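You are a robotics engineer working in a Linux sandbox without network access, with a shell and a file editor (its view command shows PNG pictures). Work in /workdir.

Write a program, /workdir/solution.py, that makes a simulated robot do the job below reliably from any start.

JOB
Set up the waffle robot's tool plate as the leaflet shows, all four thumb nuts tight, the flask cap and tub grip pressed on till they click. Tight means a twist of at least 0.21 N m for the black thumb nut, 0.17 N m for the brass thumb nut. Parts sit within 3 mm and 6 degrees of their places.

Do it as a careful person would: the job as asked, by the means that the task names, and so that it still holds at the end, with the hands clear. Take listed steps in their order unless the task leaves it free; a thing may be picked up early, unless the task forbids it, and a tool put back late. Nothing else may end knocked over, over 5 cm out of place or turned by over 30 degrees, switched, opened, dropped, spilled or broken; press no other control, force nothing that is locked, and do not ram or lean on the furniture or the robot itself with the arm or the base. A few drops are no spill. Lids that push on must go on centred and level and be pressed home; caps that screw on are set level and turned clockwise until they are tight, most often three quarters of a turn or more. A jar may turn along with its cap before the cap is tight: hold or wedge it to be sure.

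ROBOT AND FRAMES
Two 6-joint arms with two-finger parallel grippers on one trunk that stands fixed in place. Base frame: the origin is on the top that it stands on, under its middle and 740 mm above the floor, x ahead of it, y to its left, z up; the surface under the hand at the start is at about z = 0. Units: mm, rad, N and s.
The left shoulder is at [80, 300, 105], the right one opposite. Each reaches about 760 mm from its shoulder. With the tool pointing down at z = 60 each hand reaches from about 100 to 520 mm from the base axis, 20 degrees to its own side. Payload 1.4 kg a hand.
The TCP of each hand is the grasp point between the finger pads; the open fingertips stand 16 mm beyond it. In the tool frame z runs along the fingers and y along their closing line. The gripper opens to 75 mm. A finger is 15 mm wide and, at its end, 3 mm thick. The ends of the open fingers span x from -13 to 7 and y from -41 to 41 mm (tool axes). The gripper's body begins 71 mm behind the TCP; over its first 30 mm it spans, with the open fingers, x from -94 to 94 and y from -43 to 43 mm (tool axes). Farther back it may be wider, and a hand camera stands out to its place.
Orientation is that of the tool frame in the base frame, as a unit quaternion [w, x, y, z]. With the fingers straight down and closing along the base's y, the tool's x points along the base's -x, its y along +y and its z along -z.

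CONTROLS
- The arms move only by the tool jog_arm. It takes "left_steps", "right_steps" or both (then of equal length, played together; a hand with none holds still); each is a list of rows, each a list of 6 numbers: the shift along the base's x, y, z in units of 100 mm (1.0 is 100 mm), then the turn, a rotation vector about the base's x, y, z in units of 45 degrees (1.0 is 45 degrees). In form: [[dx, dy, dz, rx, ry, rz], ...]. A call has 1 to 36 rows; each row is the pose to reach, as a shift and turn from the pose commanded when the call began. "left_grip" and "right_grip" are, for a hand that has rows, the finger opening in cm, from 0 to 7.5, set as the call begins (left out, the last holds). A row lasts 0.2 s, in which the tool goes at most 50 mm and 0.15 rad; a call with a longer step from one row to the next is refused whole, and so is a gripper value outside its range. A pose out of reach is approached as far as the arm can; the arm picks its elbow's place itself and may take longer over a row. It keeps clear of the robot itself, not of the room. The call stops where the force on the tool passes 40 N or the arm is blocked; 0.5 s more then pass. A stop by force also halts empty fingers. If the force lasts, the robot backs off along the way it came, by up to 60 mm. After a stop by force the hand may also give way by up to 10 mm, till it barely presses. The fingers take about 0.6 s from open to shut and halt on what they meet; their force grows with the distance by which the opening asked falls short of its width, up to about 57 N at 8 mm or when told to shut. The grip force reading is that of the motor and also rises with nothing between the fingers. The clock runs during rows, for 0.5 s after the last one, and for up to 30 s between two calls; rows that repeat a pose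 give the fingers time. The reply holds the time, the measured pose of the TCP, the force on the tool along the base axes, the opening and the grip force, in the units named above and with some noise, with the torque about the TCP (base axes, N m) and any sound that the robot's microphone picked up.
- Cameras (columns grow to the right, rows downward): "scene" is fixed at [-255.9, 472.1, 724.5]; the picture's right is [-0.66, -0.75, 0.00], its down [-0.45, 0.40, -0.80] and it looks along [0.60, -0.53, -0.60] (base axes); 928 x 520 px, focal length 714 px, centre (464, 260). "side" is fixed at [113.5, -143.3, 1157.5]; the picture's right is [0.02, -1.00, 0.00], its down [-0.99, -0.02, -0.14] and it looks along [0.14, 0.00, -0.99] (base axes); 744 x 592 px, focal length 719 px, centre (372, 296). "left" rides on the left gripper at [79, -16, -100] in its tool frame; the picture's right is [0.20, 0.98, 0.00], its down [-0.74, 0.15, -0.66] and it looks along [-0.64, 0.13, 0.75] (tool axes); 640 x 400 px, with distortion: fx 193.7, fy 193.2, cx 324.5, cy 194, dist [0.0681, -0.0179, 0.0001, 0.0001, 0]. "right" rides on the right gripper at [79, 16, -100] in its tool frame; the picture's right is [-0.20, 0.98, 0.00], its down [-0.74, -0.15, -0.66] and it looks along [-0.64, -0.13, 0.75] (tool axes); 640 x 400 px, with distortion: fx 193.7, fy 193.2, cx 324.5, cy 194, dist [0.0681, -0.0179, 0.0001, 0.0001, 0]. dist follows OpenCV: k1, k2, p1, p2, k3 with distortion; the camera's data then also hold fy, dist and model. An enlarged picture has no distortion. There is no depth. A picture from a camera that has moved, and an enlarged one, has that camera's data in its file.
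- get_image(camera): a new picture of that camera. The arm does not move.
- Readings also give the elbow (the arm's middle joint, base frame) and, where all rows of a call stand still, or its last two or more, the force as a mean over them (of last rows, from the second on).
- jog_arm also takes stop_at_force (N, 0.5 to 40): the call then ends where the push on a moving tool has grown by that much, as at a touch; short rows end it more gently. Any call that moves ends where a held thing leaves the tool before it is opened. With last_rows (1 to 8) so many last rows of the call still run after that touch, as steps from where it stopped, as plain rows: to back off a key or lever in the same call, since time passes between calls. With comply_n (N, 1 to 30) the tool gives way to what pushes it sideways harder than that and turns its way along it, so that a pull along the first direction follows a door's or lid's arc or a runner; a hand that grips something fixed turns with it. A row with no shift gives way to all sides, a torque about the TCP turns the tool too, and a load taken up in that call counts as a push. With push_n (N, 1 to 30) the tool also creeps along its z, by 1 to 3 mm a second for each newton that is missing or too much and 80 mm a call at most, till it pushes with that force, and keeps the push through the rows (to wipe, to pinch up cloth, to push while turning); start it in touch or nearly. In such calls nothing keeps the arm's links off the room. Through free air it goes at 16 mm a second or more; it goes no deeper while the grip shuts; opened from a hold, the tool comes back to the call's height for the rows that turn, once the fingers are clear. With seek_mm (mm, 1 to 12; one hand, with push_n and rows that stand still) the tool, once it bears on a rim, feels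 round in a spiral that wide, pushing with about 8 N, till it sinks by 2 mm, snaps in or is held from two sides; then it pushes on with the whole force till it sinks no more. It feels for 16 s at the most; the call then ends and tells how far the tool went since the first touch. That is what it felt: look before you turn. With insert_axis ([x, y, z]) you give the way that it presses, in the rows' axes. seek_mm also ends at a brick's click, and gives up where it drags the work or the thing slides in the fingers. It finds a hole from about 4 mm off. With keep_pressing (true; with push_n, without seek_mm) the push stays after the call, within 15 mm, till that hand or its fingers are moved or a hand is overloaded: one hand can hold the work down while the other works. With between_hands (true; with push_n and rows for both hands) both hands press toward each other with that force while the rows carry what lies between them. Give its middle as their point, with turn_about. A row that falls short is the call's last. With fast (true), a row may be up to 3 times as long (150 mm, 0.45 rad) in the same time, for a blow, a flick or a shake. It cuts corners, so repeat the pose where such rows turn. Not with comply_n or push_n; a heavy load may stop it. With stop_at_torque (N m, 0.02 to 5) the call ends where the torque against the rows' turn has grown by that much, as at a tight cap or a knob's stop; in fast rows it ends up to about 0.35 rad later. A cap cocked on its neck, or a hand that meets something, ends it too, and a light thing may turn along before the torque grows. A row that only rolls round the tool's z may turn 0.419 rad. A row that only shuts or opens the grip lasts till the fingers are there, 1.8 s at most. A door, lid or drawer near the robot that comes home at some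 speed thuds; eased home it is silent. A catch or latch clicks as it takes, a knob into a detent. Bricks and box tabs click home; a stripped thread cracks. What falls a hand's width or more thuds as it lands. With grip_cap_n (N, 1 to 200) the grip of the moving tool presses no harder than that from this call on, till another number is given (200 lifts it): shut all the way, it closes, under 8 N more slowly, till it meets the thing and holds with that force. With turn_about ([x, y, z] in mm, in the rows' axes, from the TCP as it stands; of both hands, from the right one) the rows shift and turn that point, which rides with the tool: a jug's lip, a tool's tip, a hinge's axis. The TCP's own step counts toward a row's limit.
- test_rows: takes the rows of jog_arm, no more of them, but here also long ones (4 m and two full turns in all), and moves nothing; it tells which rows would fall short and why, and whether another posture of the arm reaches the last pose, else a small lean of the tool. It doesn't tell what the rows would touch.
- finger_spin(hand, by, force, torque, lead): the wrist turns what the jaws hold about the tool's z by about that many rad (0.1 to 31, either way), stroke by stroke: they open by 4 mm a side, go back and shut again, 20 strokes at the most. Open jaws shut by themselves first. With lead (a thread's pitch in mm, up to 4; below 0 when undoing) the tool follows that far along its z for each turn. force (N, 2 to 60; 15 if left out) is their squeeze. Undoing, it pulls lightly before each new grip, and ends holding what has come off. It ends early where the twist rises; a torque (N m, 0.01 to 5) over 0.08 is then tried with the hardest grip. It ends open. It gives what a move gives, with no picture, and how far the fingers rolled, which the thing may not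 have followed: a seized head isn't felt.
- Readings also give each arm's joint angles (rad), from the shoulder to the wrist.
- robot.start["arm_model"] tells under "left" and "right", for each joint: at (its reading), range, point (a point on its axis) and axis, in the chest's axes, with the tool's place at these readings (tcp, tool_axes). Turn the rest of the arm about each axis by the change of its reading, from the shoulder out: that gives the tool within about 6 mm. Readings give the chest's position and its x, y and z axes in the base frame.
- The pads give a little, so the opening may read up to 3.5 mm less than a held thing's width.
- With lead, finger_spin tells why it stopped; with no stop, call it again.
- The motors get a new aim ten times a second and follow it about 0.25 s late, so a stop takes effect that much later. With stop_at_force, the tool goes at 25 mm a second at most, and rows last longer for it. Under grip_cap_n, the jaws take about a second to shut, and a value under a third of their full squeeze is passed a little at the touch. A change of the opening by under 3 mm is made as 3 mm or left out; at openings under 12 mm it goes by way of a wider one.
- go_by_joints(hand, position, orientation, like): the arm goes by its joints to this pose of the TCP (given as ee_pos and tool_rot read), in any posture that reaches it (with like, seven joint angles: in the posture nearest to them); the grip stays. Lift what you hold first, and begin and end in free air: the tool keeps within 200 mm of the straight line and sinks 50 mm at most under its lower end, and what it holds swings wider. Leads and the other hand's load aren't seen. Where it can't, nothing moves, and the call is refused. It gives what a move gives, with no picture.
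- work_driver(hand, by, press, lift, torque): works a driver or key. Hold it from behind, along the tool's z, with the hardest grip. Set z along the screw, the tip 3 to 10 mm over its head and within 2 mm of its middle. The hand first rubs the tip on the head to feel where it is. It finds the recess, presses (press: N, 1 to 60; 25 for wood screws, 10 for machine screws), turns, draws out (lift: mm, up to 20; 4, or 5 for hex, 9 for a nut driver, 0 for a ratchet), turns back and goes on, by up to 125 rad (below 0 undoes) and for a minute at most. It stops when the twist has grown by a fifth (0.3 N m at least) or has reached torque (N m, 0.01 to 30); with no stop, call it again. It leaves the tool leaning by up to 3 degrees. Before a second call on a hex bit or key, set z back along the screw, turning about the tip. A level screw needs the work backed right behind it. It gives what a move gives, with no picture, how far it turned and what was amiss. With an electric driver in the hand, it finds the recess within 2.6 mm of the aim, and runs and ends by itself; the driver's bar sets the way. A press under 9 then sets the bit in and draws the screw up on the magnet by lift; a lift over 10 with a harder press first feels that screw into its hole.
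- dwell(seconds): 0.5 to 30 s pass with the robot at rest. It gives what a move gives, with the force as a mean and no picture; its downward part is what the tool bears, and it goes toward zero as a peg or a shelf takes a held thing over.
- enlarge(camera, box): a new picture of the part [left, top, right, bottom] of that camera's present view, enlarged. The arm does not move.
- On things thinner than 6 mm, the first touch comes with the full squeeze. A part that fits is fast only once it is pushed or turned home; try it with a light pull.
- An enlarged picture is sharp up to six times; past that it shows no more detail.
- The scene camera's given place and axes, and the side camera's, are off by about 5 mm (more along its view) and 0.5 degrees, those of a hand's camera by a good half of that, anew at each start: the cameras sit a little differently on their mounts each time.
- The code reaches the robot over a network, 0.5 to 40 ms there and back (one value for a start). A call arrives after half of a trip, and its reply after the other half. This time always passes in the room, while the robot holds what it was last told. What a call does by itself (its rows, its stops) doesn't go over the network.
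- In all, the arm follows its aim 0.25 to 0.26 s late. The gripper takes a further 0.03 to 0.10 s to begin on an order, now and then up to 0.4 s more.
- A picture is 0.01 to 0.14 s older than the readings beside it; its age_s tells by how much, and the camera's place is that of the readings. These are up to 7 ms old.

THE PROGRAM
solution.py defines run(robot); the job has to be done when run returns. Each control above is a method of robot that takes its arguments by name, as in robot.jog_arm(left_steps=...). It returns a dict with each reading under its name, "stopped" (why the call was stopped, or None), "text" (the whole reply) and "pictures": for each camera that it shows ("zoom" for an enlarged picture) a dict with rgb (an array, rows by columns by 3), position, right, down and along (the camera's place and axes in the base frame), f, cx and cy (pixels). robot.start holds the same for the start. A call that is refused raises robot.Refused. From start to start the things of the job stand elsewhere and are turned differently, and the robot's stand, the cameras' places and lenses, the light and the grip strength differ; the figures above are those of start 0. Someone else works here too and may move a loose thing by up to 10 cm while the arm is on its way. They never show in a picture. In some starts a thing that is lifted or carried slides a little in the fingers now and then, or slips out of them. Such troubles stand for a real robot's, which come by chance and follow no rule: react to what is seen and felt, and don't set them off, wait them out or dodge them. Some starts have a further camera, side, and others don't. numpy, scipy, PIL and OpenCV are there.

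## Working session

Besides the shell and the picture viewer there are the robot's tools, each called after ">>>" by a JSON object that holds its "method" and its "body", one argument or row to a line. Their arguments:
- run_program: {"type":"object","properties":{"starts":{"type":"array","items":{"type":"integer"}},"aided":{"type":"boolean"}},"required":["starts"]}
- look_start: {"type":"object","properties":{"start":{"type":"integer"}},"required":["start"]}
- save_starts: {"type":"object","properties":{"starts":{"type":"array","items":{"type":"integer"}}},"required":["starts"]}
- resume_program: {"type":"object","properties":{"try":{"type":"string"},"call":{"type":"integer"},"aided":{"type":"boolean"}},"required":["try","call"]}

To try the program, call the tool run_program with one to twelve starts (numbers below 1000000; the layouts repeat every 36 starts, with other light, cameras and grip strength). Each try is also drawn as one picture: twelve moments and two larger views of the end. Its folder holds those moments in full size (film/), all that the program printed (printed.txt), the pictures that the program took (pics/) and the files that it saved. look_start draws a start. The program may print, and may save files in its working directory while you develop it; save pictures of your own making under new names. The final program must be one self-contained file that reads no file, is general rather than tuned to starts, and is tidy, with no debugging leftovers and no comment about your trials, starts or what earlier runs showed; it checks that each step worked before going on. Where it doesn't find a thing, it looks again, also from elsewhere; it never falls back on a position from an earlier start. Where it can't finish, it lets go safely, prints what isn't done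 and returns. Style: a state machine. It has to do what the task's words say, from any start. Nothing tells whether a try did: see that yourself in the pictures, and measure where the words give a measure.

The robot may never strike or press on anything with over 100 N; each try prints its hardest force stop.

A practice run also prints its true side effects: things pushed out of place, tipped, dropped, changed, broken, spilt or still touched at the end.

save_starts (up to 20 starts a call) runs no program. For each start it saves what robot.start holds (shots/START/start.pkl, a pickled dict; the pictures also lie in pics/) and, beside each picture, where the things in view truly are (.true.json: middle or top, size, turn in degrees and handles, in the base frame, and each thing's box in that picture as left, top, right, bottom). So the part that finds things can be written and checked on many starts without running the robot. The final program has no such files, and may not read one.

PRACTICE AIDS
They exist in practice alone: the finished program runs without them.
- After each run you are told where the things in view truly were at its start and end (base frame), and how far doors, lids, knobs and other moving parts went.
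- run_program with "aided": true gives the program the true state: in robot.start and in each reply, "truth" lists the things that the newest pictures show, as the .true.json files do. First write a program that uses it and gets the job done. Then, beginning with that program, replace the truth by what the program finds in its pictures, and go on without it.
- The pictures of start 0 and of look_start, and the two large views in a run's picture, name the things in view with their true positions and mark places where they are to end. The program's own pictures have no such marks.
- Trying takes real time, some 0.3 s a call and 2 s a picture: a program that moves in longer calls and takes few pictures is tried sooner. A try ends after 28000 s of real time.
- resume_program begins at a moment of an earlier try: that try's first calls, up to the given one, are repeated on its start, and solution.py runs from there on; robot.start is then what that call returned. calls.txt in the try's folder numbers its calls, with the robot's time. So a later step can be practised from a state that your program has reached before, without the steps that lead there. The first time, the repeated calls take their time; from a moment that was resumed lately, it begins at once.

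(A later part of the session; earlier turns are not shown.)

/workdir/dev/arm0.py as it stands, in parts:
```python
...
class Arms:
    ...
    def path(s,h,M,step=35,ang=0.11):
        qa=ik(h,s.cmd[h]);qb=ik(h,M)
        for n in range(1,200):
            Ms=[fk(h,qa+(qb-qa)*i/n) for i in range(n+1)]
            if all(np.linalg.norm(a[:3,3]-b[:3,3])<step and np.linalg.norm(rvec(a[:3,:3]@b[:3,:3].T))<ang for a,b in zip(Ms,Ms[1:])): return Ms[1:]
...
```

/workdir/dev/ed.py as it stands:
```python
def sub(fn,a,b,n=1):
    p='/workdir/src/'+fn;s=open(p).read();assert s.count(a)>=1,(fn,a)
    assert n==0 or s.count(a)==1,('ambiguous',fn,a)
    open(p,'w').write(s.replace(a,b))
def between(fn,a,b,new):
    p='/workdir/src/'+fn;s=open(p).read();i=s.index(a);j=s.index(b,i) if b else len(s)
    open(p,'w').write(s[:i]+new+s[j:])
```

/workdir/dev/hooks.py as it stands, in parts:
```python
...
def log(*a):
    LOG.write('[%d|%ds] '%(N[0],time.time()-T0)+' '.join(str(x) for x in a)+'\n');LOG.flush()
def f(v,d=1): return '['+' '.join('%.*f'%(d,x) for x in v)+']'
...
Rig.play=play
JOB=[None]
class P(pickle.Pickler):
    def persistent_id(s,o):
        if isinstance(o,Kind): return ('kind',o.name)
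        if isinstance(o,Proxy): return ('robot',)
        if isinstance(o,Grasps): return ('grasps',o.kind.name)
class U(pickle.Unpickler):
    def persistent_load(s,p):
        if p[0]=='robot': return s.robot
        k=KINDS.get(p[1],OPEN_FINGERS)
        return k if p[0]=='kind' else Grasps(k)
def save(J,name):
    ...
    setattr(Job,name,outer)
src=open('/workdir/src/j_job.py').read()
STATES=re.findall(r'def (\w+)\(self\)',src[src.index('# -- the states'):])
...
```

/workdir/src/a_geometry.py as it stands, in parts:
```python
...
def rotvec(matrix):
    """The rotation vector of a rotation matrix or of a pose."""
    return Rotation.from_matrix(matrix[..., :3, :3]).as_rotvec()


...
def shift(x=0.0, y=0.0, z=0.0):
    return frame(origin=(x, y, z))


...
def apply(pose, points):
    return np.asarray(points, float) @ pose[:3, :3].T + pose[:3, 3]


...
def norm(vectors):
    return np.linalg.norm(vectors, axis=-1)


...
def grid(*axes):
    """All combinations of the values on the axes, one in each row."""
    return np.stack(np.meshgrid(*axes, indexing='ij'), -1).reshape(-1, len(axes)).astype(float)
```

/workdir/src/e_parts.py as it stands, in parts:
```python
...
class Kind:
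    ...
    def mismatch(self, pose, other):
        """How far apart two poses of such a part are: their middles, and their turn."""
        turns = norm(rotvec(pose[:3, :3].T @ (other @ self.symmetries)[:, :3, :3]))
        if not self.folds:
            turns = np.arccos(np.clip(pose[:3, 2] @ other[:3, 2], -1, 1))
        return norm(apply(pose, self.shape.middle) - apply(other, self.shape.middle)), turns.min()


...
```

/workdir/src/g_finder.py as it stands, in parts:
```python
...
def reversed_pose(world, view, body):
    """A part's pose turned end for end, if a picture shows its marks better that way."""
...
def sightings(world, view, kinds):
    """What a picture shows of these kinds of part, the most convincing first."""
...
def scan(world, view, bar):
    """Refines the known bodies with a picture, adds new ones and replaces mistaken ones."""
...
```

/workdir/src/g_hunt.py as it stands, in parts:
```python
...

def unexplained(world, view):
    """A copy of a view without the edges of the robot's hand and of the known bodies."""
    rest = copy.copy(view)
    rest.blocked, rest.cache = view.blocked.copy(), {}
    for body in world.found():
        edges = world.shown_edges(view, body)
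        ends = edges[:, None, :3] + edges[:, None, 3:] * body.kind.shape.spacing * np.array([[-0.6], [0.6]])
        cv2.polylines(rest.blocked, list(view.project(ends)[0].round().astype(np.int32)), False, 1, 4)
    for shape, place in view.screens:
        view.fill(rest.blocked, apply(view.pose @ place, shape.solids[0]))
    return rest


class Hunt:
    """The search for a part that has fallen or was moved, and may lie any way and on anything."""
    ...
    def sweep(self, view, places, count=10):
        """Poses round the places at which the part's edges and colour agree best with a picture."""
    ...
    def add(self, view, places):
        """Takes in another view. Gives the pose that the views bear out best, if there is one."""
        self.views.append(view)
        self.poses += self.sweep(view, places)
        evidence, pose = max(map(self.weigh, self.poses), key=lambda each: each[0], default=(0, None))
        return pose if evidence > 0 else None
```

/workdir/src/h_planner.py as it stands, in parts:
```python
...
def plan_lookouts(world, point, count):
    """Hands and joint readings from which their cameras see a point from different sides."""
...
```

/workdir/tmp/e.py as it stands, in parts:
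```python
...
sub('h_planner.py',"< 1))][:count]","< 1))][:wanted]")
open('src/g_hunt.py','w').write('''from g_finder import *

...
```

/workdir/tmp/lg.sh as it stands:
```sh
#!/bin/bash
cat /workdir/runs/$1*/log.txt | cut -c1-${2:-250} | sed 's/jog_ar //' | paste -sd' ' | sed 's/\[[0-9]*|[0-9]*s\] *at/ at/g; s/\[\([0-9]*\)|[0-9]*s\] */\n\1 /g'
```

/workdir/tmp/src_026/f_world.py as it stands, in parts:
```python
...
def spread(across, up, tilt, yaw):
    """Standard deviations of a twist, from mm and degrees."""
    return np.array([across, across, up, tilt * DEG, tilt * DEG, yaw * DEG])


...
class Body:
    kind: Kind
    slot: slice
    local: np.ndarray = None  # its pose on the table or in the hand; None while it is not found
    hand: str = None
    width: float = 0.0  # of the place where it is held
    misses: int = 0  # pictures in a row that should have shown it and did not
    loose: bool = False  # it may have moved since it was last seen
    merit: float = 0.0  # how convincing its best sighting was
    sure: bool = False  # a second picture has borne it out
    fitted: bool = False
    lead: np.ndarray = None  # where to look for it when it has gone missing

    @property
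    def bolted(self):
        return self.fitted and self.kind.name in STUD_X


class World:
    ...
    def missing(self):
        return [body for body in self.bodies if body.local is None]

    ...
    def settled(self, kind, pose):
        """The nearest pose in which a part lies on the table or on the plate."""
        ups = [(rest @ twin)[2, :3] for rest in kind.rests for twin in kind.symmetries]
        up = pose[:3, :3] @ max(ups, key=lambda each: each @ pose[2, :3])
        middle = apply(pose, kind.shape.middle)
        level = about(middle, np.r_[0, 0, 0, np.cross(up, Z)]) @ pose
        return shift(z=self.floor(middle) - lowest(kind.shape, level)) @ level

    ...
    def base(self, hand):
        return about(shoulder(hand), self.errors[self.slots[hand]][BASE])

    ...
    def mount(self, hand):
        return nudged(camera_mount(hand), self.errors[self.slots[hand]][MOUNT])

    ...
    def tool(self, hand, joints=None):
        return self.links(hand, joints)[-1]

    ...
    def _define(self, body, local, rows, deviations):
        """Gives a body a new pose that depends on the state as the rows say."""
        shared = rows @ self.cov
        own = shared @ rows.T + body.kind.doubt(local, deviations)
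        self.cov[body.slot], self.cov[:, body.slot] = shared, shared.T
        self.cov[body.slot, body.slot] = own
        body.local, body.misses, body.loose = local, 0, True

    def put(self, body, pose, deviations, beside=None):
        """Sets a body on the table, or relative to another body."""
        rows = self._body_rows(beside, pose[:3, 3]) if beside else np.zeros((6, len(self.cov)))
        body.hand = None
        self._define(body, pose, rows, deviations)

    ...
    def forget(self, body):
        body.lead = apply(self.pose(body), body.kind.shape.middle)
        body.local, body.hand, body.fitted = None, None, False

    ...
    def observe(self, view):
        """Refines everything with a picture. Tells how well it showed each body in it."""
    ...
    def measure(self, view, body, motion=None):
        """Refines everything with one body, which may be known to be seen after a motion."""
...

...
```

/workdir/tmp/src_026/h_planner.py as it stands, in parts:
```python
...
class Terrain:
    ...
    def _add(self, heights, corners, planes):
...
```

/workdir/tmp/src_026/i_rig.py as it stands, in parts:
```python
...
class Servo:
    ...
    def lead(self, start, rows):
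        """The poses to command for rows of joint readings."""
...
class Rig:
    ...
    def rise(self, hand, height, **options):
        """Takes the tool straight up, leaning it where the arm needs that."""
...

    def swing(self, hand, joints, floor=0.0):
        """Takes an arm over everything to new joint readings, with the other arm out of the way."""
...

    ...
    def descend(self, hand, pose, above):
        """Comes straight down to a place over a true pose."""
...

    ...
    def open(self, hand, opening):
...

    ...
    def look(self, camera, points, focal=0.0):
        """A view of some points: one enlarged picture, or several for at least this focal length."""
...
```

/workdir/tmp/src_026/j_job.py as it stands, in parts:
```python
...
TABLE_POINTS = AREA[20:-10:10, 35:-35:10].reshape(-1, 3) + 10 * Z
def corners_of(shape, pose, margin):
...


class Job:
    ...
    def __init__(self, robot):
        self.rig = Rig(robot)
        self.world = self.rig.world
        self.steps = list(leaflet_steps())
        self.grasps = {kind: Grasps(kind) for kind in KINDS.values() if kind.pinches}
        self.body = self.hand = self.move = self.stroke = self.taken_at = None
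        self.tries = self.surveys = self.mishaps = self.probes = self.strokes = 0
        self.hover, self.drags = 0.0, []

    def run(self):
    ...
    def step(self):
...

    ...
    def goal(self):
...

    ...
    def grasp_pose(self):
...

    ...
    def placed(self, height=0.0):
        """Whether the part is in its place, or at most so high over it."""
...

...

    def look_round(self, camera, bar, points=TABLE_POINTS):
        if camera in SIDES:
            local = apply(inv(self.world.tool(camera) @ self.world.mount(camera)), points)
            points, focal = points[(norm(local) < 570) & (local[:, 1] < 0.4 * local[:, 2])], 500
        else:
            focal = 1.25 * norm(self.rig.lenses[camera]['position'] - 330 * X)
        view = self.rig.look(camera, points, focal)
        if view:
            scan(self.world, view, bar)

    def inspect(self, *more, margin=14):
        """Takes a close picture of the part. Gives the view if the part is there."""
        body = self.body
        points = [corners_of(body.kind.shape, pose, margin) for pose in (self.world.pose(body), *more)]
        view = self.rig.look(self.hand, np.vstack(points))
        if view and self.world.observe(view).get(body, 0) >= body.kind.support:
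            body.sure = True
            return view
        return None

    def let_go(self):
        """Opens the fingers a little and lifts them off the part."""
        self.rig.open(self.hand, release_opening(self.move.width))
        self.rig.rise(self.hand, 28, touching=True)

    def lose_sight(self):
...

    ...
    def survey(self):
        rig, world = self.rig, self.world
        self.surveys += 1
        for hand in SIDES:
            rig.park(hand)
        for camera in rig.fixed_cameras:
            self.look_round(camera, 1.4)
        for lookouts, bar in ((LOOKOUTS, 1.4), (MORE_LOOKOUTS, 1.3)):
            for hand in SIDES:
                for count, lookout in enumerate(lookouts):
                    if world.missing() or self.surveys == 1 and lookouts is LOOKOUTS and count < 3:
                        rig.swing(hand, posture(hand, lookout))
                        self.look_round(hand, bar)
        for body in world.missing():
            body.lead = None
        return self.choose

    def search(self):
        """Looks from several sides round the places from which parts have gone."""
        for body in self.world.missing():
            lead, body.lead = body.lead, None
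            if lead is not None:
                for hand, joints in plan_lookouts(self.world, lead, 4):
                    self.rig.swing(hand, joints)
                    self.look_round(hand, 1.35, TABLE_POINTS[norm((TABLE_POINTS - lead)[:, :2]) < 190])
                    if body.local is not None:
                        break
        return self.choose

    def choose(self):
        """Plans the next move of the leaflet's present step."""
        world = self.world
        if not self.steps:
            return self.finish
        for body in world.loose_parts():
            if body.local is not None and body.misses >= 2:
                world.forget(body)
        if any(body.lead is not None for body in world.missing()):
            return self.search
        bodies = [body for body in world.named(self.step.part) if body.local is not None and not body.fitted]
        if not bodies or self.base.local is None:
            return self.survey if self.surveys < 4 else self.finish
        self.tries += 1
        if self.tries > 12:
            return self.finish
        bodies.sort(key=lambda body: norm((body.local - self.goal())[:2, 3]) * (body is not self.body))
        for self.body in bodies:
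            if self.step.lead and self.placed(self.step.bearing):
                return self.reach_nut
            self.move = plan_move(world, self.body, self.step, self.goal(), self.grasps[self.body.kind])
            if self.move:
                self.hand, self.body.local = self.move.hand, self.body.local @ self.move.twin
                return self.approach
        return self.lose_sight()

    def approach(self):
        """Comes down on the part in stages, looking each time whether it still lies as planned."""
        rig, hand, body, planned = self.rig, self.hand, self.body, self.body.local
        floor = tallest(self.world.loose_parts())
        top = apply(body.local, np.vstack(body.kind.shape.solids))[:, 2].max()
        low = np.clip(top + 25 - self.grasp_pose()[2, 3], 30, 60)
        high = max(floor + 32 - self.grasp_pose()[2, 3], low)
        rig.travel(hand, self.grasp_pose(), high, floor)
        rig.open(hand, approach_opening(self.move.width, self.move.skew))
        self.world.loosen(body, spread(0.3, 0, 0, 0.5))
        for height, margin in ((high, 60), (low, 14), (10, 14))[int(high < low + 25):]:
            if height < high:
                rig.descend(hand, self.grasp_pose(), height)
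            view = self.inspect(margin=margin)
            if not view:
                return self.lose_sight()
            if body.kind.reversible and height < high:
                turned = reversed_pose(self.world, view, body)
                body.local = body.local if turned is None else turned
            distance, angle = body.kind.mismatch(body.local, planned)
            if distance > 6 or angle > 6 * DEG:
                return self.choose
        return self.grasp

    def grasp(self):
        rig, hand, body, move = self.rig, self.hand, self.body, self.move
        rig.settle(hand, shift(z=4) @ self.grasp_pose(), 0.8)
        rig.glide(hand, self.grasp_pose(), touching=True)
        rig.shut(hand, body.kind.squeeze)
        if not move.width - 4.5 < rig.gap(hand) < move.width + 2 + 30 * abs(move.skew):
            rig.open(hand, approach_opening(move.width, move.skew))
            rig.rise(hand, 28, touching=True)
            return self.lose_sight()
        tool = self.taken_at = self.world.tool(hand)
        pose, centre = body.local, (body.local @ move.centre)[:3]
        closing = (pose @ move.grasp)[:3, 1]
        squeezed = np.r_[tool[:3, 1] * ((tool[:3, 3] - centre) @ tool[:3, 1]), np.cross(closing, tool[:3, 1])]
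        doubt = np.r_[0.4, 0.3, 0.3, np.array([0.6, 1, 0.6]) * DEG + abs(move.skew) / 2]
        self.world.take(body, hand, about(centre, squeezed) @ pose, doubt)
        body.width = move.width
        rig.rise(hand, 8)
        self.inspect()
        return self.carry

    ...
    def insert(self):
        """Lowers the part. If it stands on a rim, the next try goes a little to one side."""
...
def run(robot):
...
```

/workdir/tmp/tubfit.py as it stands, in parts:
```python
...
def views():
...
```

View /workdir/tmp/leaf.png

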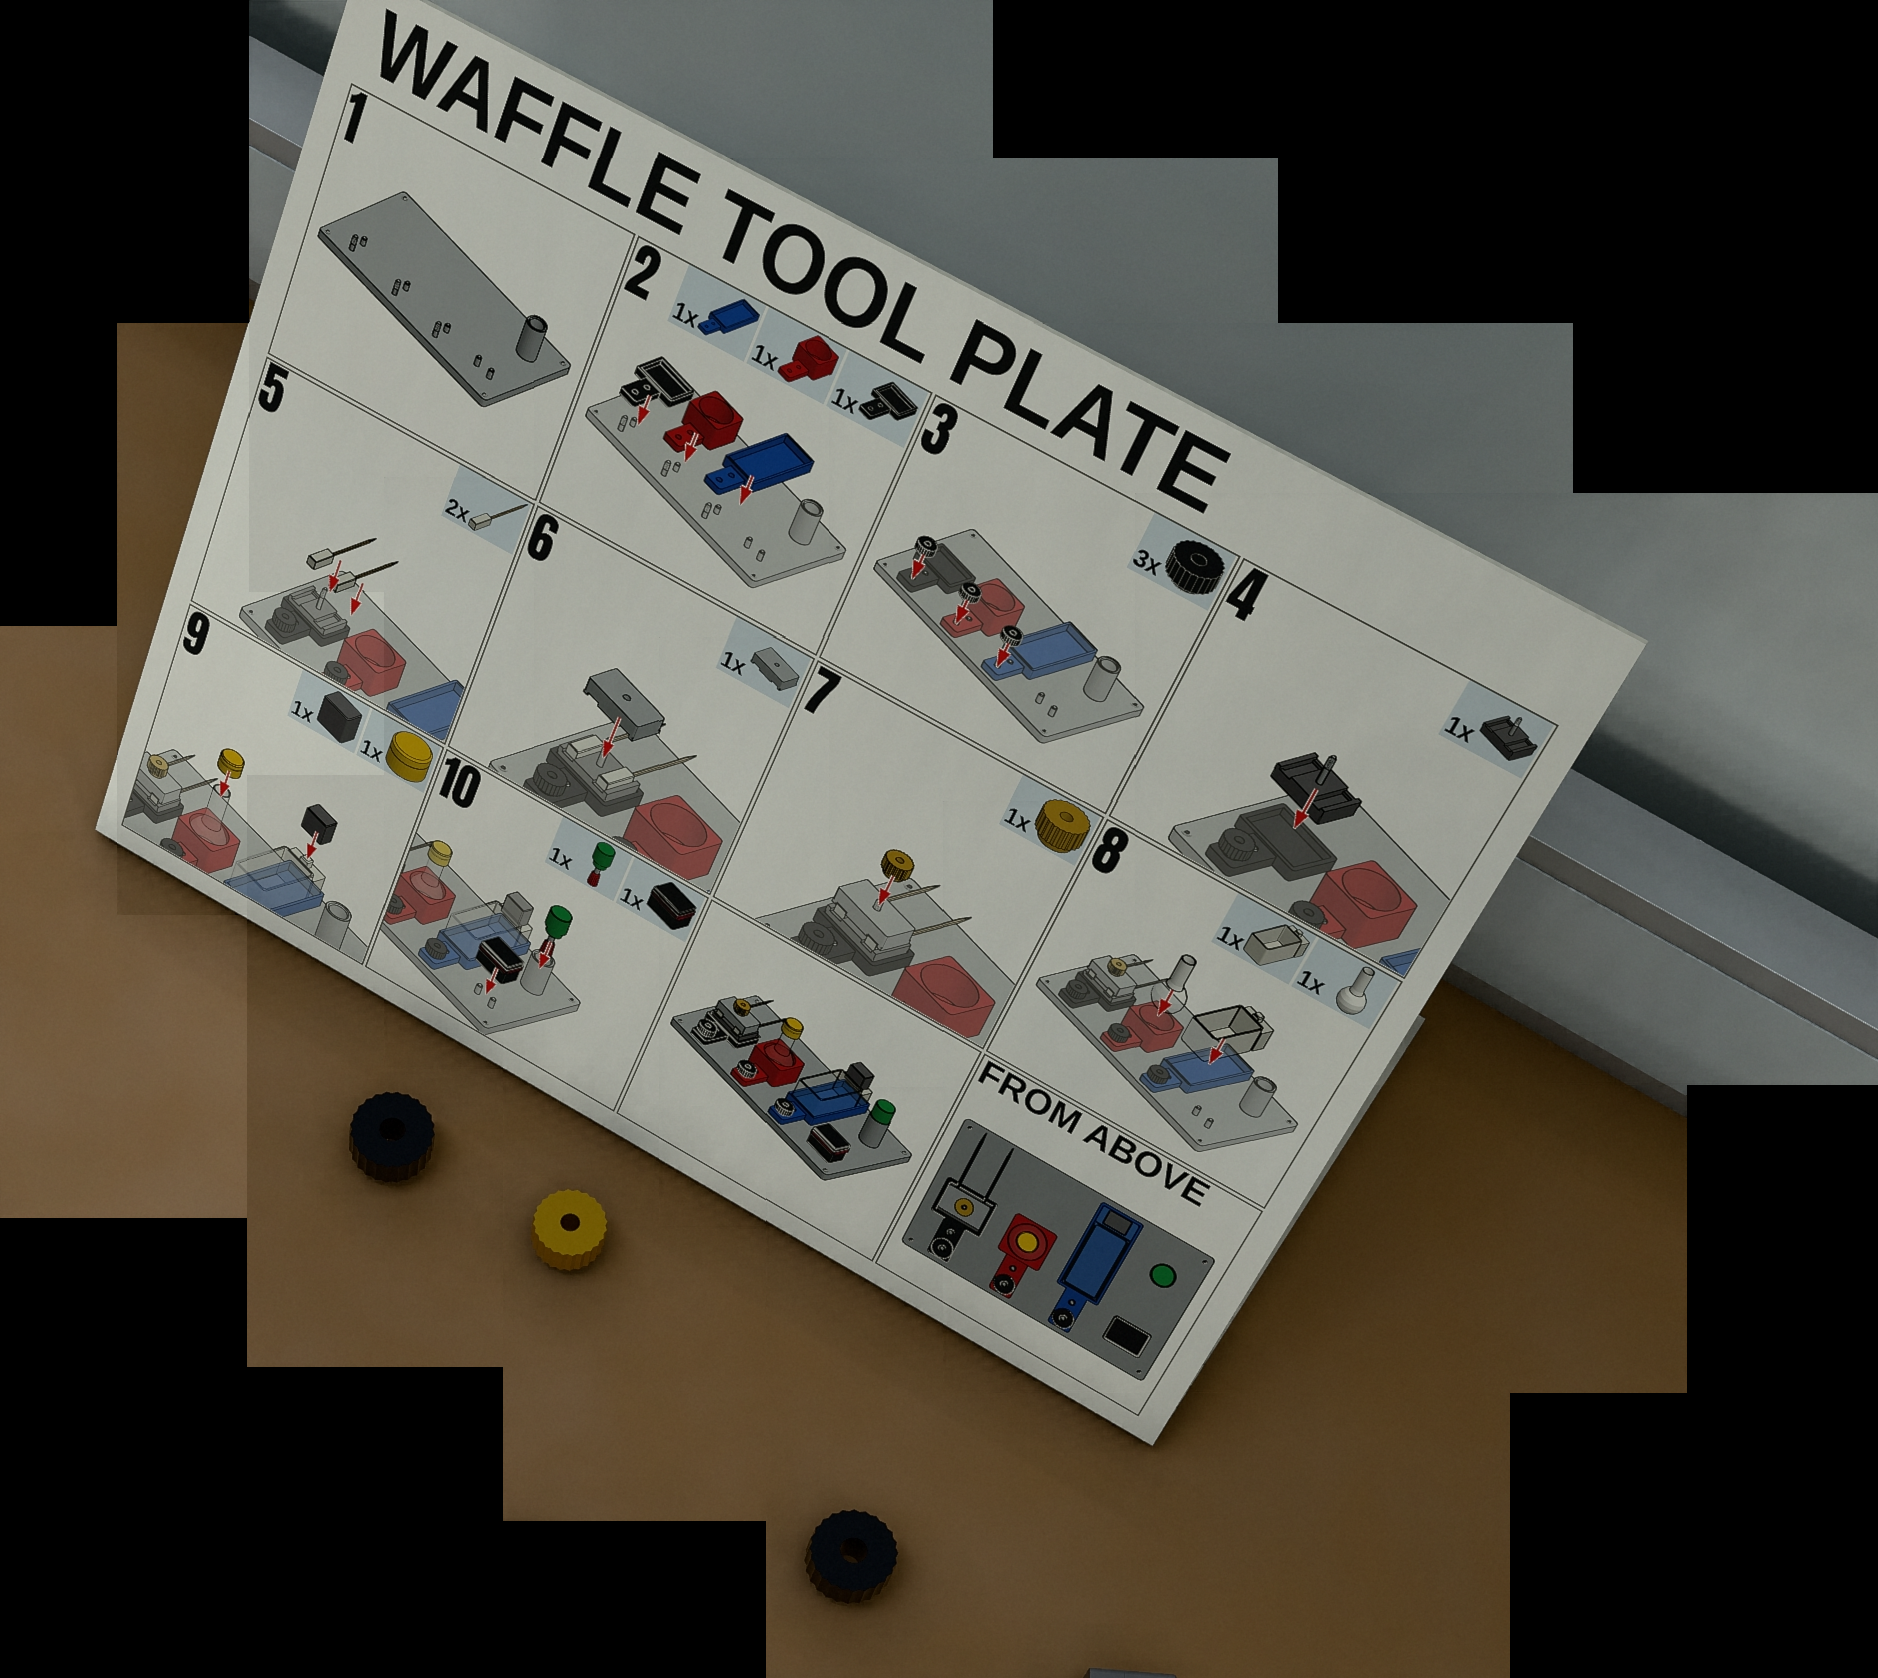

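```bash
cd /workdir && cat > tmp/e1.py <<'EOF'
import sys; sys.path.insert(0,'dev')
from ed import *
sub('f_world.py',"""    lead: np.ndarray = None  # where to look for it when it has gone missing
""","""    hunted: bool = False  # a search from several sides has put it where it is
    lead: np.ndarray = None  # the pose near which to look for it when it has gone missing
""")
sub('f_world.py',"body.local, body.misses, body.loose = local, 0, True","body.local, body.misses, body.loose, body.hunted = local, 0, True, False")
sub('f_world.py',"body.lead = apply(self.pose(body), body.kind.shape.middle)","body.lead = self.pose(body)")
sub('g_hunt.py',"""def unexplained(""","""PLACES = grid(np.arange(0, 750, 50), np.arange(-900, 901, 50), [0])


def unexplained(""")
sub('g_hunt.py',"""        self.poses += self.sweep(view, places)
""","""        self.poses += self.sweep(view, places)
        self.poses += [view.pose @ each.seen for each in sightings(self.world, view, [self.kind])[:3]]
""")
open('src/g_hunt.py','a').write('''
    def enter(self, body, pose):
        """Puts a body into the world at a pose that the views bear out."""
        world, view = self.world, self.views[-1]
        level = world.settled(self.kind, pose)
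        distance, angle = self.kind.mismatch(pose, level)
        if distance < 2.5 and angle < 3 * DEG:
            world.put(body, level, spread(2, 0.5, 0.5, 2))
        else:
            world.put(body, pose, spread(2, 2, 2, 2))
        world.measure(view, body)
        body.sure = body.hunted = True
''')
between('j_job.py','    def look_round(','    def inspect(','''    def view_from(self, camera, points=TABLE_POINTS):
        """A sharp view of as many of the points as a camera sees well."""
        if camera not in SIDES:
            return self.rig.look(camera, points, 1.25 * norm(self.rig.lenses[camera]['position'] - 330 * X))
        local = apply(inv(self.world.tool(camera) @ self.world.mount(camera)), points)
        return self.rig.look(camera, points[(norm(local) < 570) & (local[:, 1] < 0.4 * local[:, 2])], 500)

    def look_round(self, camera, bar):
        """Looks for all missing parts. From the second survey on, they may lie any way."""
        view = self.view_from(camera)
        if view:
            scan(self.world, view, bar)
            for body in self.world.missing():
                if self.surveys > 1 and body.lead is None and not body.kind.fixed:
                    body.lead = Hunt(self.world, body.kind).add(view, PLACES)

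    def hunt_for(self, body):
        """Looks from several sides round the place from which a part has gone."""
        lead, body.lead = body.lead, None
        middle = apply(lead, body.kind.shape.middle)
        due = self.steps and body.kind.name == self.step.part and self.base.local is not None
        hunt = Hunt(self.world, body.kind, [lead, shift(z=self.step.bearing) @ self.goal()] if due else [lead])
        for hand, joints in plan_lookouts(self.world, middle, 5):
            self.rig.swing(hand, joints)
            view = self.view_from(hand, TABLE_POINTS[norm((TABLE_POINTS - middle)[:, :2]) < 210])
            if view:
                self.world.observe(view)
                pose = hunt.add(view, PLACES[norm((PLACES - middle)[:, :2]) < 175])
                if pose is not None and len(hunt.views) > 1:
                    return hunt.enter(body, pose)

''')
between('j_job.py','    def inspect(','    def let_go(','''    def inspect(self, *more, margin=14):
        """Takes a close picture of the part. Tells how well it shows, or 0 if it is not there."""
        body = self.body
        points = [corners_of(body.kind.shape, pose, margin) for pose in (self.world.pose(body), *more)]
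        self.view = self.rig.look(self.hand, np.vstack(points))
        support = self.world.observe(self.view).get(body, 0.0) if self.view else 0.0
        body.sure |= support >= body.kind.support
        return support * (support >= body.kind.support)

''')
sub('j_job.py',"self.body = self.hand = self.move = self.stroke = self.taken_at = None","self.body = self.hand = self.move = self.stroke = self.taken_at = self.view = None")
sub('j_job.py',"""        for body in world.missing():
            body.lead = None
        return self.choose
""","""        return self.choose
""")
between('j_job.py','    def search(','    def choose(','''    def search(self):
        for body in self.world.missing():
            if body.lead is not None:
                self.hunt_for(body)
        return self.choose

''')
sub('j_job.py',"""                return self.reach_nut
            self.move = plan""","""                return self.reach_nut
            if self.placed() and not self.step.clicks:
                return self.check
            self.move = plan""")
sub('j_job.py',"""                return self.approach
        return self.lose_sight()
""","""                return self.approach
        return self.finish if self.body.hunted else self.lose_sight()
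""")
between('j_job.py',"""        for height, margin in ((high, 60)""","""    def grasp(self)""",'''        supports = []
        for height, margin in ((high, 60), (low, 14), (10, 14))[int(high < low + 25):]:
            if height < high:
                rig.descend(hand, self.grasp_pose(), height)
            supports.append(self.inspect(margin=margin))
            if not supports[-1]:
                return self.lose_sight()
            if body.kind.reversible and height < high:
                turned = reversed_pose(self.world, self.view, body)
                body.local = body.local if turned is None else turned
            distance, angle = body.kind.mismatch(body.local, planned)
            if distance > 6 or angle > 6 * DEG:
                return self.choose
        if body.hunted or max(supports) >= body.kind.plain:
            return self.grasp
        rig.rise(hand, 28)
        return self.lose_sight()

''')
EOF
python3 tmp/e1.py
python3 - <<'EOF'
import re
p='/workdir/dev/hooks.py';s=open(p).read()
s=s.replace("""        if isinstance(o,Proxy): return ('robot',)
""","""        if isinstance(o,Proxy): return ('robot',)
        if isinstance(o,View): return ('none',)
""").replace("""        if p[0]=='robot': return s.robot
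""","""        if p[0]=='robot': return s.robot
        if p[0]=='none': return None
""").replace("""JOB=[None]
""","""_add=Hunt.add
def add(h,v,places):
    t=time.time();r=_add(h,v,places);log('      hunt',h.kind.name,len(h.poses),'poses ->',None if r is None else f(r[:3,3])+f(rotvec(r)/DEG,0),'%ds'%(time.time()-t));return r
Hunt.add=add
JOB=[None]
""")
open(p,'w').write(s)
EOF
cat > dev/fixlead.py <<'EOF'
for b in J.world.bodies:
    if b.lead is not None and b.lead.shape==(3,): b.lead=shift(*b.lead)
    b.hunted=False
J.view=None
J.steps=J.steps[:1]
J.survey=J.search;J.run()
EOF
echo '{"keep":0,"resume":"026_start1/s0074_search.pkl","script":"/workdir/dev/fixlead.py"}' > dev/cfg.json; ls runs | tail -8; sed -n 70,78p runs/026_start1/calls.txt | cut -c1-120
```

```text
025_start5
025_start6
026_start1
026_start2
026_start4
026_start7
026_start8
026_start9
70 94.6 s jog_arm
71 94.6 s enlarge
72 97.8 s jog_arm
73 99.0 s jog_arm
74 100.3 s jog_arm
75 103.4 s jog_arm
76 103.5 s get_image
77 103.5 s enlarge
78 103.5 s enlarge
```

>>> {"method": "resume_program", "body": {
  "try": "026_start1",
  "call": 74
}}

```text
start 1: the program ran to its end; ended at 174 s after 36 calls; force stops 0; side effects: none; picture: runs/027_start1/film.png
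truly, at the start (base frame, mm): fork dock middle [332.0, 377.0, 6.0], turned -80.0 degrees; flask holder middle [268.0, 626.0, 18.0], turned -165.0 degrees; tub cradle middle [170.0, -101.0, 8.0], turned 100.0 degrees; fork body middle [117.0, 131.0, 23.0], turned 12.0 degrees; fork skewer middle [414.0, 515.0, 6.0], turned 143.0 degrees; fork skewer middle [183.0, 412.0, 6.0], turned -171.0 degrees; fork clamp middle [469.0, 330.0, 8.0], turned 134.0 degrees; small flask middle [388.0, -140.0, 46.0], turned 65.0 degrees; small batter tub middle [327.0, -298.0, 23.0], turned 3.0 degrees; corded pull block middle [199.0, -233.0, 16.0], turned 53.0 degrees; oil brush middle [318.0, -53.0, 36.0], turned -138.0 degrees; black thumb nut middle [435.0, 219.0, 8.0], turned 15.0 degrees; black thumb nut middle [404.0, -64.0, 8.0], turned -154.0 degrees; black thumb nut middle [564.0, -76.0, 8.0], turned 136.0 degrees; brass thumb nut middle [318.0, -128.0, 8.0], turned 63.0 degrees; flask cap middle [461.0, 114.0, 9.0], turned 127.0 degrees
truly, at the end (base frame, mm): fork dock middle [332.0, 377.0, 6.0], turned -80.0 degrees; flask holder middle [268.0, 626.0, 18.0], turned -165.0 degrees; tub cradle middle [315.0, 100.0, 20.0], turned -90.0 degrees; fork body middle [117.0, 131.0, 23.0], turned 12.0 degrees; fork skewer middle [414.0, 515.0, 6.0], turned 143.0 degrees; fork skewer middle [183.0, 412.0, 6.0], turned -171.0 degrees; fork clamp middle [469.0, 330.0, 8.0], turned 134.0 degrees; small flask middle [388.0, -140.0, 46.0], turned 65.0 degrees; small batter tub middle [327.0, -298.0, 23.0], turned 3.0 degrees; corded pull block middle [199.0, -233.0, 16.0], turned 53.0 degrees; oil brush middle [318.0, -53.0, 36.0], turned -138.0 degrees; black thumb nut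 middle [435.0, 219.0, 8.0], turned 15.0 degrees; black thumb nut middle [404.0, -64.0, 8.0], turned -154.0 degrees; black thumb nut middle [564.0, -76.0, 8.0], turned 136.0 degrees; brass thumb nut middle [318.0, -128.0, 8.0], turned 63.0 degrees; flask cap middle [461.0, 114.0, 9.0], turned 127.0 degrees
The plate is set up.
```

```bash
cd /workdir && tmp/lg.sh 027_start1 170 | grep -v "^[0-9]* [lr] " | head -50
```

```text
74 SEARCH  
80 view 13 left plate 0.86 flask 0.78 tub 0.87 pull 0.85 brass 0.93 brush 0.99 nut 0.92 body 1.00 
80 hunt cradle 15 poses -> [181.0 -92.1 4.6][-2 -5 130] 9s 
86 view 14 left plate 0.95 pull 0.81 brush 0.93 nut 0.93 brass 0.88 tub 0.92 nut 0.77 stand 1.00 flask 0.79 
86 hunt cradle 28 poses -> [181.1 -92.1 4.7][-2 -5 130] 17s 
86 CHOOSE tub cradle try 1 missing [] 
86 APPROACH cradle left w30 tilt -4 skew 0 at [181 -92 5] -> final 
89 view 15 left tub 0.84 brush 0.94 plate 0.99 brass 0.95 nut 0.96 flask 0.79 cradle 0.99 
91 view 16 left cradle 0.94 brush 0.90 brass 0.96 plate 1.00 
93 view 17 left cradle 0.89 brush 0.93 plate 1.00 brass 0.94 
93 GRASP  
98 view 18 left brush 0.90 plate 1.00 brass 0.96 tub 0.99 cradle 0.90 
98 held err [-158.0 -191.4 -0.7][5.5 2.2 -140.3] slide [0.3 -0.3 -0.2][-0.0 0.1 0.2] 
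98 CARRY  
100 view 19 left plate 0.93 dock 0.88 nut 0.90 brush 0.79 cradle 0.87 
100 held err [-0.4 0.5 34.6][-0.2 -0.6 -0.1] slide [0.1 -0.3 -0.2][0.1 -0.2 0.2] 
100 ALIGN  
102 view 20 left plate 0.89 nut 0.90 dock 0.91 cradle 0.88 
102 held err [0.1 0.1 23.1][0.3 0.1 0.1] slide [-0.0 -0.3 -0.2][0.1 -0.2 0.3] 
102 INSERT [0.1 0.1 23.1][0.3 0.1 0.1] 
106 RELEASE [0.4 -0.4 -0.4][0.2 -0.2 -0.2] 
109 view 21 left plate 0.85 nut 0.85 cradle 0.89 
109 CHECK [-0.1 -0.2 0.0] 0.4 
109 CHOOSE  
109 FINISH  
110 REPORT 
```

```bash
cd /workdir && echo '{"keep":0}' > dev/cfg.json && cat > dev/build.py <<'EOF'
"""Concatenates src/*.py into one self-contained file."""
import glob,re,sys
parts=[]
for fn in sorted(glob.glob('/workdir/src/[a-z]_*.py')):
    s=open(fn).read()
    s=re.sub(r'^from [a-z]_\w+ import \*\n+','',s)
    parts.append(s.strip('\n'))
out=sys.argv[1] if len(sys.argv)>1 else '/workdir/tmp/built.py'
open(out,'w').write('\n\n\n'.join(parts)+'\n')
print(out,len(open(out).readlines()),'lines')
EOF
python3 dev/build.py && python3 -c "import sys;sys.path.insert(0,'tmp');import built" && rm -rf tmp/src_027 && cp -r src tmp/src_027
```

```text
/workdir/tmp/built.py 2590 lines
```

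>>> {"method": "run_program", "body": {
  "starts": [10,11,12,13,14,15]
}}

```text
start 10: the program ran to its end; ended at 1086 s after 741 calls; force stops 0; side effects: none; picture: runs/028_start10/film.png
truly, at the start (base frame, mm): fork dock middle [279.0, 61.0, 6.0], turned -90.0 degrees; flask holder middle [329.0, 182.0, 18.0], turned 9.0 degrees; tub cradle middle [347.0, -408.0, 8.0], turned -93.0 degrees; fork body middle [111.0, 157.0, 23.0], turned 75.0 degrees; fork skewer middle [413.0, 118.0, 6.0], turned -2.0 degrees; fork skewer middle [183.0, 157.0, 6.0], turned -171.0 degrees; fork clamp middle [346.0, 321.0, 8.0], turned 116.0 degrees; small flask middle [481.0, -575.0, 46.0], turned 167.0 degrees; small batter tub middle [300.0, -630.0, 23.0], turned -35.0 degrees; corded pull block middle [506.0, -364.0, 16.0], turned -67.0 degrees; oil brush middle [447.0, -84.0, 36.0], turned -106.0 degrees; black thumb nut middle [448.0, -20.0, 8.0], turned -18.0 degrees; black thumb nut middle [132.0, -1.0, 8.0], turned 134.0 degrees; black thumb nut middle [486.0, 86.0, 8.0], turned 74.0 degrees; brass thumb nut middle [148.0, -65.0, 8.0], turned -108.0 degrees; flask cap middle [476.0, -282.0, 9.0], turned -128.0 degrees
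truly, at the end (base frame, mm): fork dock middle [276.0, -25.0, 18.0], turned -90.0 degrees; flask holder middle [279.0, -115.0, 30.0], turned -90.0 degrees; tub cradle middle [315.0, -200.0, 20.0], turned -90.0 degrees; fork body middle [304.0, -25.0, 38.0], turned 89.0 degrees; fork skewer middle [349.0, -8.0, 32.0], turned -92.0 degrees; fork skewer middle [347.0, -46.0, 32.0], turned -92.0 degrees; fork clamp middle [304.0, -25.0, 43.0], turned 87.0 degrees; small flask middle [308.0, -116.0, 62.0], turned -133.0 degrees; small batter tub middle [342.0, -200.0, 39.0], turned -90.0 degrees; corded pull block middle [260.0, -280.0, 28.0], turned 90.0 degrees; oil brush middle [360.0, -280.0, 52.0], turned -120.0 degrees; black thumb nut middle [237.0, -115.0, 30.0], turned -65.0 degrees; black thumb nut middle [237.0, -200.0, 30.0], turned 123.0 degrees; black thumb nut middle [237.0, -25.0, 30.0], turned 18.0 degrees; brass thumb nut middle [304.0, -25.0, 59.0], turned -121.0 degrees; flask cap middle [307.0, -116.0, 105.0], turned 129.0 degrees
The plate is set up.
real 1383 cpu 134 MB 361

start 11: the program ran to its end; ended at 1056 s after 719 calls; force stops 0; side effects: none; picture: runs/028_start11/film.png
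truly, at the start (base frame, mm): fork dock middle [263.0, 68.0, 6.0], turned -90.0 degrees; flask holder middle [407.0, 94.0, 18.0], turned -101.0 degrees; tub cradle middle [304.0, -377.0, 8.0], turned -103.0 degrees; fork body middle [163.0, 167.0, 23.0], turned 50.0 degrees; fork skewer middle [506.0, 176.0, 6.0], turned -92.0 degrees; fork skewer middle [331.0, 189.0, 6.0], turned 93.0 degrees; fork clamp middle [173.0, -42.0, 8.0], turned -128.0 degrees; small flask middle [306.0, -473.0, 46.0], turned -94.0 degrees; small batter tub middle [225.0, -515.0, 23.0], turned -169.0 degrees; corded pull block middle [559.0, -480.0, 16.0], turned -143.0 degrees; oil brush middle [452.0, -493.0, 36.0], turned -80.0 degrees; black thumb nut middle [169.0, -184.0, 8.0], turned -75.0 degrees; black thumb nut middle [432.0, -133.0, 8.0], turned 80.0 degrees; black thumb nut middle [513.0, 14.0, 8.0], turned -45.0 degrees; brass thumb nut middle [473.0, -319.0, 8.0], turned 159.0 degrees; flask cap middle [444.0, -245.0, 9.0], turned 34.0 degrees
truly, at the end (base frame, mm): fork dock middle [276.0, -25.0, 18.0], turned -90.0 degrees; flask holder middle [279.0, -115.0, 30.0], turned -90.0 degrees; tub cradle middle [315.0, -200.0, 20.0], turned -90.0 degrees; fork body middle [304.0, -25.0, 38.0], turned 89.0 degrees; fork skewer middle [347.0, -46.0, 32.0], turned -92.0 degrees; fork skewer middle [349.0, -8.0, 32.0], turned -92.0 degrees; fork clamp middle [304.0, -25.0, 43.0], turned 86.0 degrees; small flask middle [306.0, -116.0, 62.0], turned -19.0 degrees; small batter tub middle [343.0, -199.0, 39.0], turned -90.0 degrees; corded pull block middle [260.0, -280.0, 28.0], turned -90.0 degrees; oil brush middle [360.0, -280.0, 52.0], turned -50.0 degrees; black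 thumb nut middle [237.0, -200.0, 30.0], turned -69.0 degrees; black thumb nut middle [237.0, -115.0, 30.0], turned -132.0 degrees; black thumb nut middle [237.0, -25.0, 30.0], turned -116.0 degrees; brass thumb nut middle [304.0, -25.0, 59.0], turned 151.0 degrees; flask cap middle [306.0, -116.0, 105.0], turned -86.0 degrees
The plate is set up.
real 1329 cpu 117 MB 431

start 12: the program ran to its end; ended at 1018 s after 666 calls; force stops 0; side effects: none; picture: runs/028_start12/film.png
truly, at the start (base frame, mm): fork dock middle [217.0, 67.0, 6.0], turned 88.0 degrees; flask holder middle [377.0, 140.0, 18.0], turned -108.0 degrees; tub cradle middle [347.0, -406.0, 8.0], turned -75.0 degrees; fork body middle [570.0, 190.0, 23.0], turned 170.0 degrees; fork skewer middle [145.0, 191.0, 6.0], turned 97.0 degrees; fork skewer middle [198.0, 294.0, 6.0], turned 85.0 degrees; fork clamp middle [390.0, 260.0, 8.0], turned 41.0 degrees; small flask middle [587.0, -517.0, 46.0], turned -11.0 degrees; small batter tub middle [233.0, -530.0, 23.0], turned -103.0 degrees; corded pull block middle [505.0, -564.0, 16.0], turned 91.0 degrees; oil brush middle [441.0, -541.0, 36.0], turned 114.0 degrees; black thumb nut middle [438.0, 3.0, 8.0], turned -170.0 degrees; black thumb nut middle [166.0, -59.0, 8.0], turned 94.0 degrees; black thumb nut middle [522.0, -197.0, 8.0], turned -84.0 degrees; brass thumb nut middle [486.0, -75.0, 8.0], turned -174.0 degrees; flask cap middle [511.0, -335.0, 9.0], turned 148.0 degrees
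truly, at the end (base frame, mm): fork dock middle [276.0, -25.0, 18.0], turned -90.0 degrees; flask holder middle [279.0, -115.0, 30.0], turned -90.0 degrees; tub cradle middle [315.0, -201.0, 20.0], turned -90.0 degrees; fork body middle [304.0, -25.0, 38.0], turned 89.0 degrees; fork skewer middle [349.0, -8.0, 32.0], turned -92.0 degrees; fork skewer middle [347.0, -46.0, 32.0], turned -92.0 degrees; fork clamp middle [304.0, -25.0, 43.0], turned 86.0 degrees; small flask middle [307.0, -115.0, 62.0], turned 35.0 degrees; small batter tub middle [342.0, -200.0, 39.0], turned -90.0 degrees; corded pull block middle [260.0, -280.0, 28.0], turned 90.0 degrees; oil brush middle [360.0, -280.0, 52.0], turned 159.0 degrees; black thumb nut middle [237.0, -115.0, 30.0], turned -46.0 degrees; black thumb nut middle [237.0, -200.0, 30.0], turned -71.0 degrees; black thumb nut middle [237.0, -25.0, 30.0], turned -78.0 degrees; brass thumb nut middle [304.0, -25.0, 59.0], turned 161.0 degrees; flask cap middle [307.0, -115.0, 105.0], turned -167.0 degrees
The plate is set up.
real 1295 cpu 97 MB 385

start 13: the program ran to its end; ended at 908 s after 575 calls; force stops 0; side effects: none; picture: runs/028_start13/film.png
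truly, at the start (base frame, mm): fork dock middle [278.0, 405.0, 6.0], turned -169.0 degrees; flask holder middle [408.0, 368.0, 18.0], turned -83.0 degrees; tub cradle middle [161.0, -65.0, 8.0], turned -98.0 degrees; fork body middle [335.0, 613.0, 23.0], turned -113.0 degrees; fork skewer middle [452.0, 505.0, 6.0], turned -126.0 degrees; fork skewer middle [315.0, 539.0, 6.0], turned -85.0 degrees; fork clamp middle [142.0, 505.0, 8.0], turned 128.0 degrees; small flask middle [274.0, -308.0, 46.0], turned -77.0 degrees; small batter tub middle [200.0, -205.0, 23.0], turned -56.0 degrees; corded pull block middle [510.0, -251.0, 16.0], turned 2.0 degrees; oil brush middle [313.0, -69.0, 36.0], turned 108.0 degrees; black thumb nut middle [159.0, 271.0, 8.0], turned -43.0 degrees; black thumb nut middle [437.0, 66.0, 8.0], turned -151.0 degrees; black thumb nut middle [445.0, 203.0, 8.0], turned -113.0 degrees; brass thumb nut middle [434.0, 126.0, 8.0], turned -107.0 degrees; flask cap middle [436.0, -25.0, 9.0], turned -11.0 degrees
truly, at the end (base frame, mm): fork dock middle [276.0, 275.0, 18.0], turned -90.0 degrees; flask holder middle [278.0, 185.0, 30.0], turned -90.0 degrees; tub cradle middle [314.0, 100.0, 20.0], turned -90.0 degrees; fork body middle [304.0, 275.0, 38.0], turned 89.0 degrees; fork skewer middle [347.0, 254.0, 32.0], turned -93.0 degrees; fork skewer middle [349.0, 292.0, 32.0], turned -93.0 degrees; fork clamp middle [303.0, 275.0, 43.0], turned -95.0 degrees; small flask middle [274.0, -308.0, 46.0], turned -77.0 degrees; small batter tub middle [200.0, -205.0, 23.0], turned -56.0 degrees; corded pull block middle [510.0, -251.0, 16.0], turned 2.0 degrees; oil brush middle [313.0, -69.0, 36.0], turned 108.0 degrees; black thumb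 nut middle [237.0, 100.0, 30.0], turned -66.0 degrees; black thumb nut middle [237.0, 275.0, 30.0], turned 139.0 degrees; black thumb nut middle [237.0, 185.0, 30.0], turned 100.0 degrees; brass thumb nut middle [304.0, 275.0, 59.0], turned 113.0 degrees; flask cap middle [436.0, -25.0, 9.0], turned -11.0 degrees
Not done: batter tub, flask, tub grip, flask cap, oil brush, pull block
real 1155 cpu 123 MB 495

start 14: the program ran to its end; ended at 894 s after 547 calls; force stops 12, the hardest at 47 N; side effects: none; picture: runs/028_start14/film.png
truly, at the start (base frame, mm): fork dock middle [277.0, 218.0, 6.0], turned -70.0 degrees; flask holder middle [428.0, 209.0, 18.0], turned -76.0 degrees; tub cradle middle [262.0, -278.0, 8.0], turned -92.0 degrees; fork body middle [213.0, 338.0, 23.0], turned 24.0 degrees; fork skewer middle [490.0, -46.0, 6.0], turned -147.0 degrees; fork skewer middle [566.0, 287.0, 6.0], turned -116.0 degrees; fork clamp middle [136.0, 140.0, 8.0], turned 26.0 degrees; small flask middle [437.0, -170.0, 46.0], turned -60.0 degrees; small batter tub middle [357.0, -500.0, 23.0], turned 104.0 degrees; corded pull block middle [416.0, -340.0, 16.0], turned -141.0 degrees; oil brush middle [577.0, -340.0, 36.0], turned 80.0 degrees; black thumb nut middle [441.0, 132.0, 8.0], turned -178.0 degrees; black thumb nut middle [198.0, 69.0, 8.0], turned -176.0 degrees; black thumb nut middle [443.0, 77.0, 8.0], turned 84.0 degrees; brass thumb nut middle [192.0, -126.0, 8.0], turned 84.0 degrees; flask cap middle [89.0, -92.0, 9.0], turned 40.0 degrees
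truly, at the end (base frame, mm): fork dock middle [276.0, 76.0, 18.0], turned -88.0 degrees; flask holder middle [321.0, -45.0, 41.0], turned -36.0 degrees; tub cradle middle [314.0, -100.0, 20.0], turned -90.0 degrees; fork body middle [213.0, 338.0, 23.0], turned 24.0 degrees; fork skewer middle [490.0, -46.0, 6.0], turned -147.0 degrees; fork skewer middle [566.0, 287.0, 6.0], turned -116.0 degrees; fork clamp middle [136.0, 140.0, 8.0], turned 26.0 degrees; small flask middle [437.0, -170.0, 46.0], turned -60.0 degrees; small batter tub middle [357.0, -500.0, 23.0], turned 104.0 degrees; corded pull block middle [416.0, -340.0, 16.0], turned -141.0 degrees; oil brush middle [577.0, -340.0, 36.0], turned 80.0 degrees; black thumb nut middle [237.0, -15.0, 30.0], turned 152.0 degrees; black thumb nut middle [237.0, -100.0, 30.0], turned 132.0 degrees; black thumb nut middle [115.0, 96.0, 15.0], turned -105.0 degrees; brass thumb nut middle [192.0, -126.0, 8.0], turned 84.0 degrees; flask cap middle [63.0, -92.0, 9.0], turned 98.0 degrees
Not done: black nut of the fork dock, fork body, left skewer, right skewer, fork clamp, brass nut, batter tub, flask, tub grip, flask cap, oil brush, pull block
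real 1055 cpu 132 MB 366

start 15: the program ran to its end; ended at 1061 s after 699 calls; force stops 0; side effects: none; picture: runs/028_start15/film.png
truly, at the start (base frame, mm): fork dock middle [163.0, 103.0, 6.0], turned -109.0 degrees; flask holder middle [460.0, 116.0, 18.0], turned -114.0 degrees; tub cradle middle [363.0, -371.0, 8.0], turned -89.0 degrees; fork body middle [137.0, -19.0, 23.0], turned 101.0 degrees; fork skewer middle [515.0, 348.0, 6.0], turned 11.0 degrees; fork skewer middle [209.0, 240.0, 6.0], turned 36.0 degrees; fork clamp middle [508.0, 228.0, 8.0], turned -122.0 degrees; small flask middle [585.0, -463.0, 46.0], turned 170.0 degrees; small batter tub middle [342.0, -577.0, 23.0], turned 11.0 degrees; corded pull block middle [529.0, -366.0, 16.0], turned -172.0 degrees; oil brush middle [456.0, -489.0, 36.0], turned 99.0 degrees; black thumb nut middle [458.0, -99.0, 8.0], turned -23.0 degrees; black thumb nut middle [461.0, -219.0, 8.0], turned -97.0 degrees; black thumb nut middle [535.0, -191.0, 8.0], turned 76.0 degrees; brass thumb nut middle [482.0, -298.0, 8.0], turned -7.0 degrees; flask cap middle [153.0, -199.0, 9.0], turned -46.0 degrees
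truly, at the end (base frame, mm): fork dock middle [277.0, -25.0, 18.0], turned -90.0 degrees; flask holder middle [279.0, -115.0, 30.0], turned -90.0 degrees; tub cradle middle [314.0, -200.0, 20.0], turned -90.0 degrees; fork body middle [304.0, -25.0, 38.0], turned 89.0 degrees; fork skewer middle [347.0, -46.0, 32.0], turned -93.0 degrees; fork skewer middle [349.0, -9.0, 32.0], turned -93.0 degrees; fork clamp middle [304.0, -25.0, 43.0], turned -94.0 degrees; small flask middle [307.0, -114.0, 62.0], turned -144.0 degrees; small batter tub middle [341.0, -200.0, 39.0], turned -90.0 degrees; corded pull block middle [260.0, -280.0, 28.0], turned -89.0 degrees; oil brush middle [360.0, -280.0, 52.0], turned 128.0 degrees; black thumb nut middle [237.0, -115.0, 30.0], turned 127.0 degrees; black thumb nut middle [237.0, -200.0, 30.0], turned -5.0 degrees; black thumb nut middle [237.0, -25.0, 30.0], turned 84.0 degrees; brass thumb nut middle [304.0, -25.0, 59.0], turned -14.0 degrees; flask cap middle [307.0, -114.0, 105.0], turned -121.0 degrees
The plate is set up.
real 1361 cpu 129 MB 421
```

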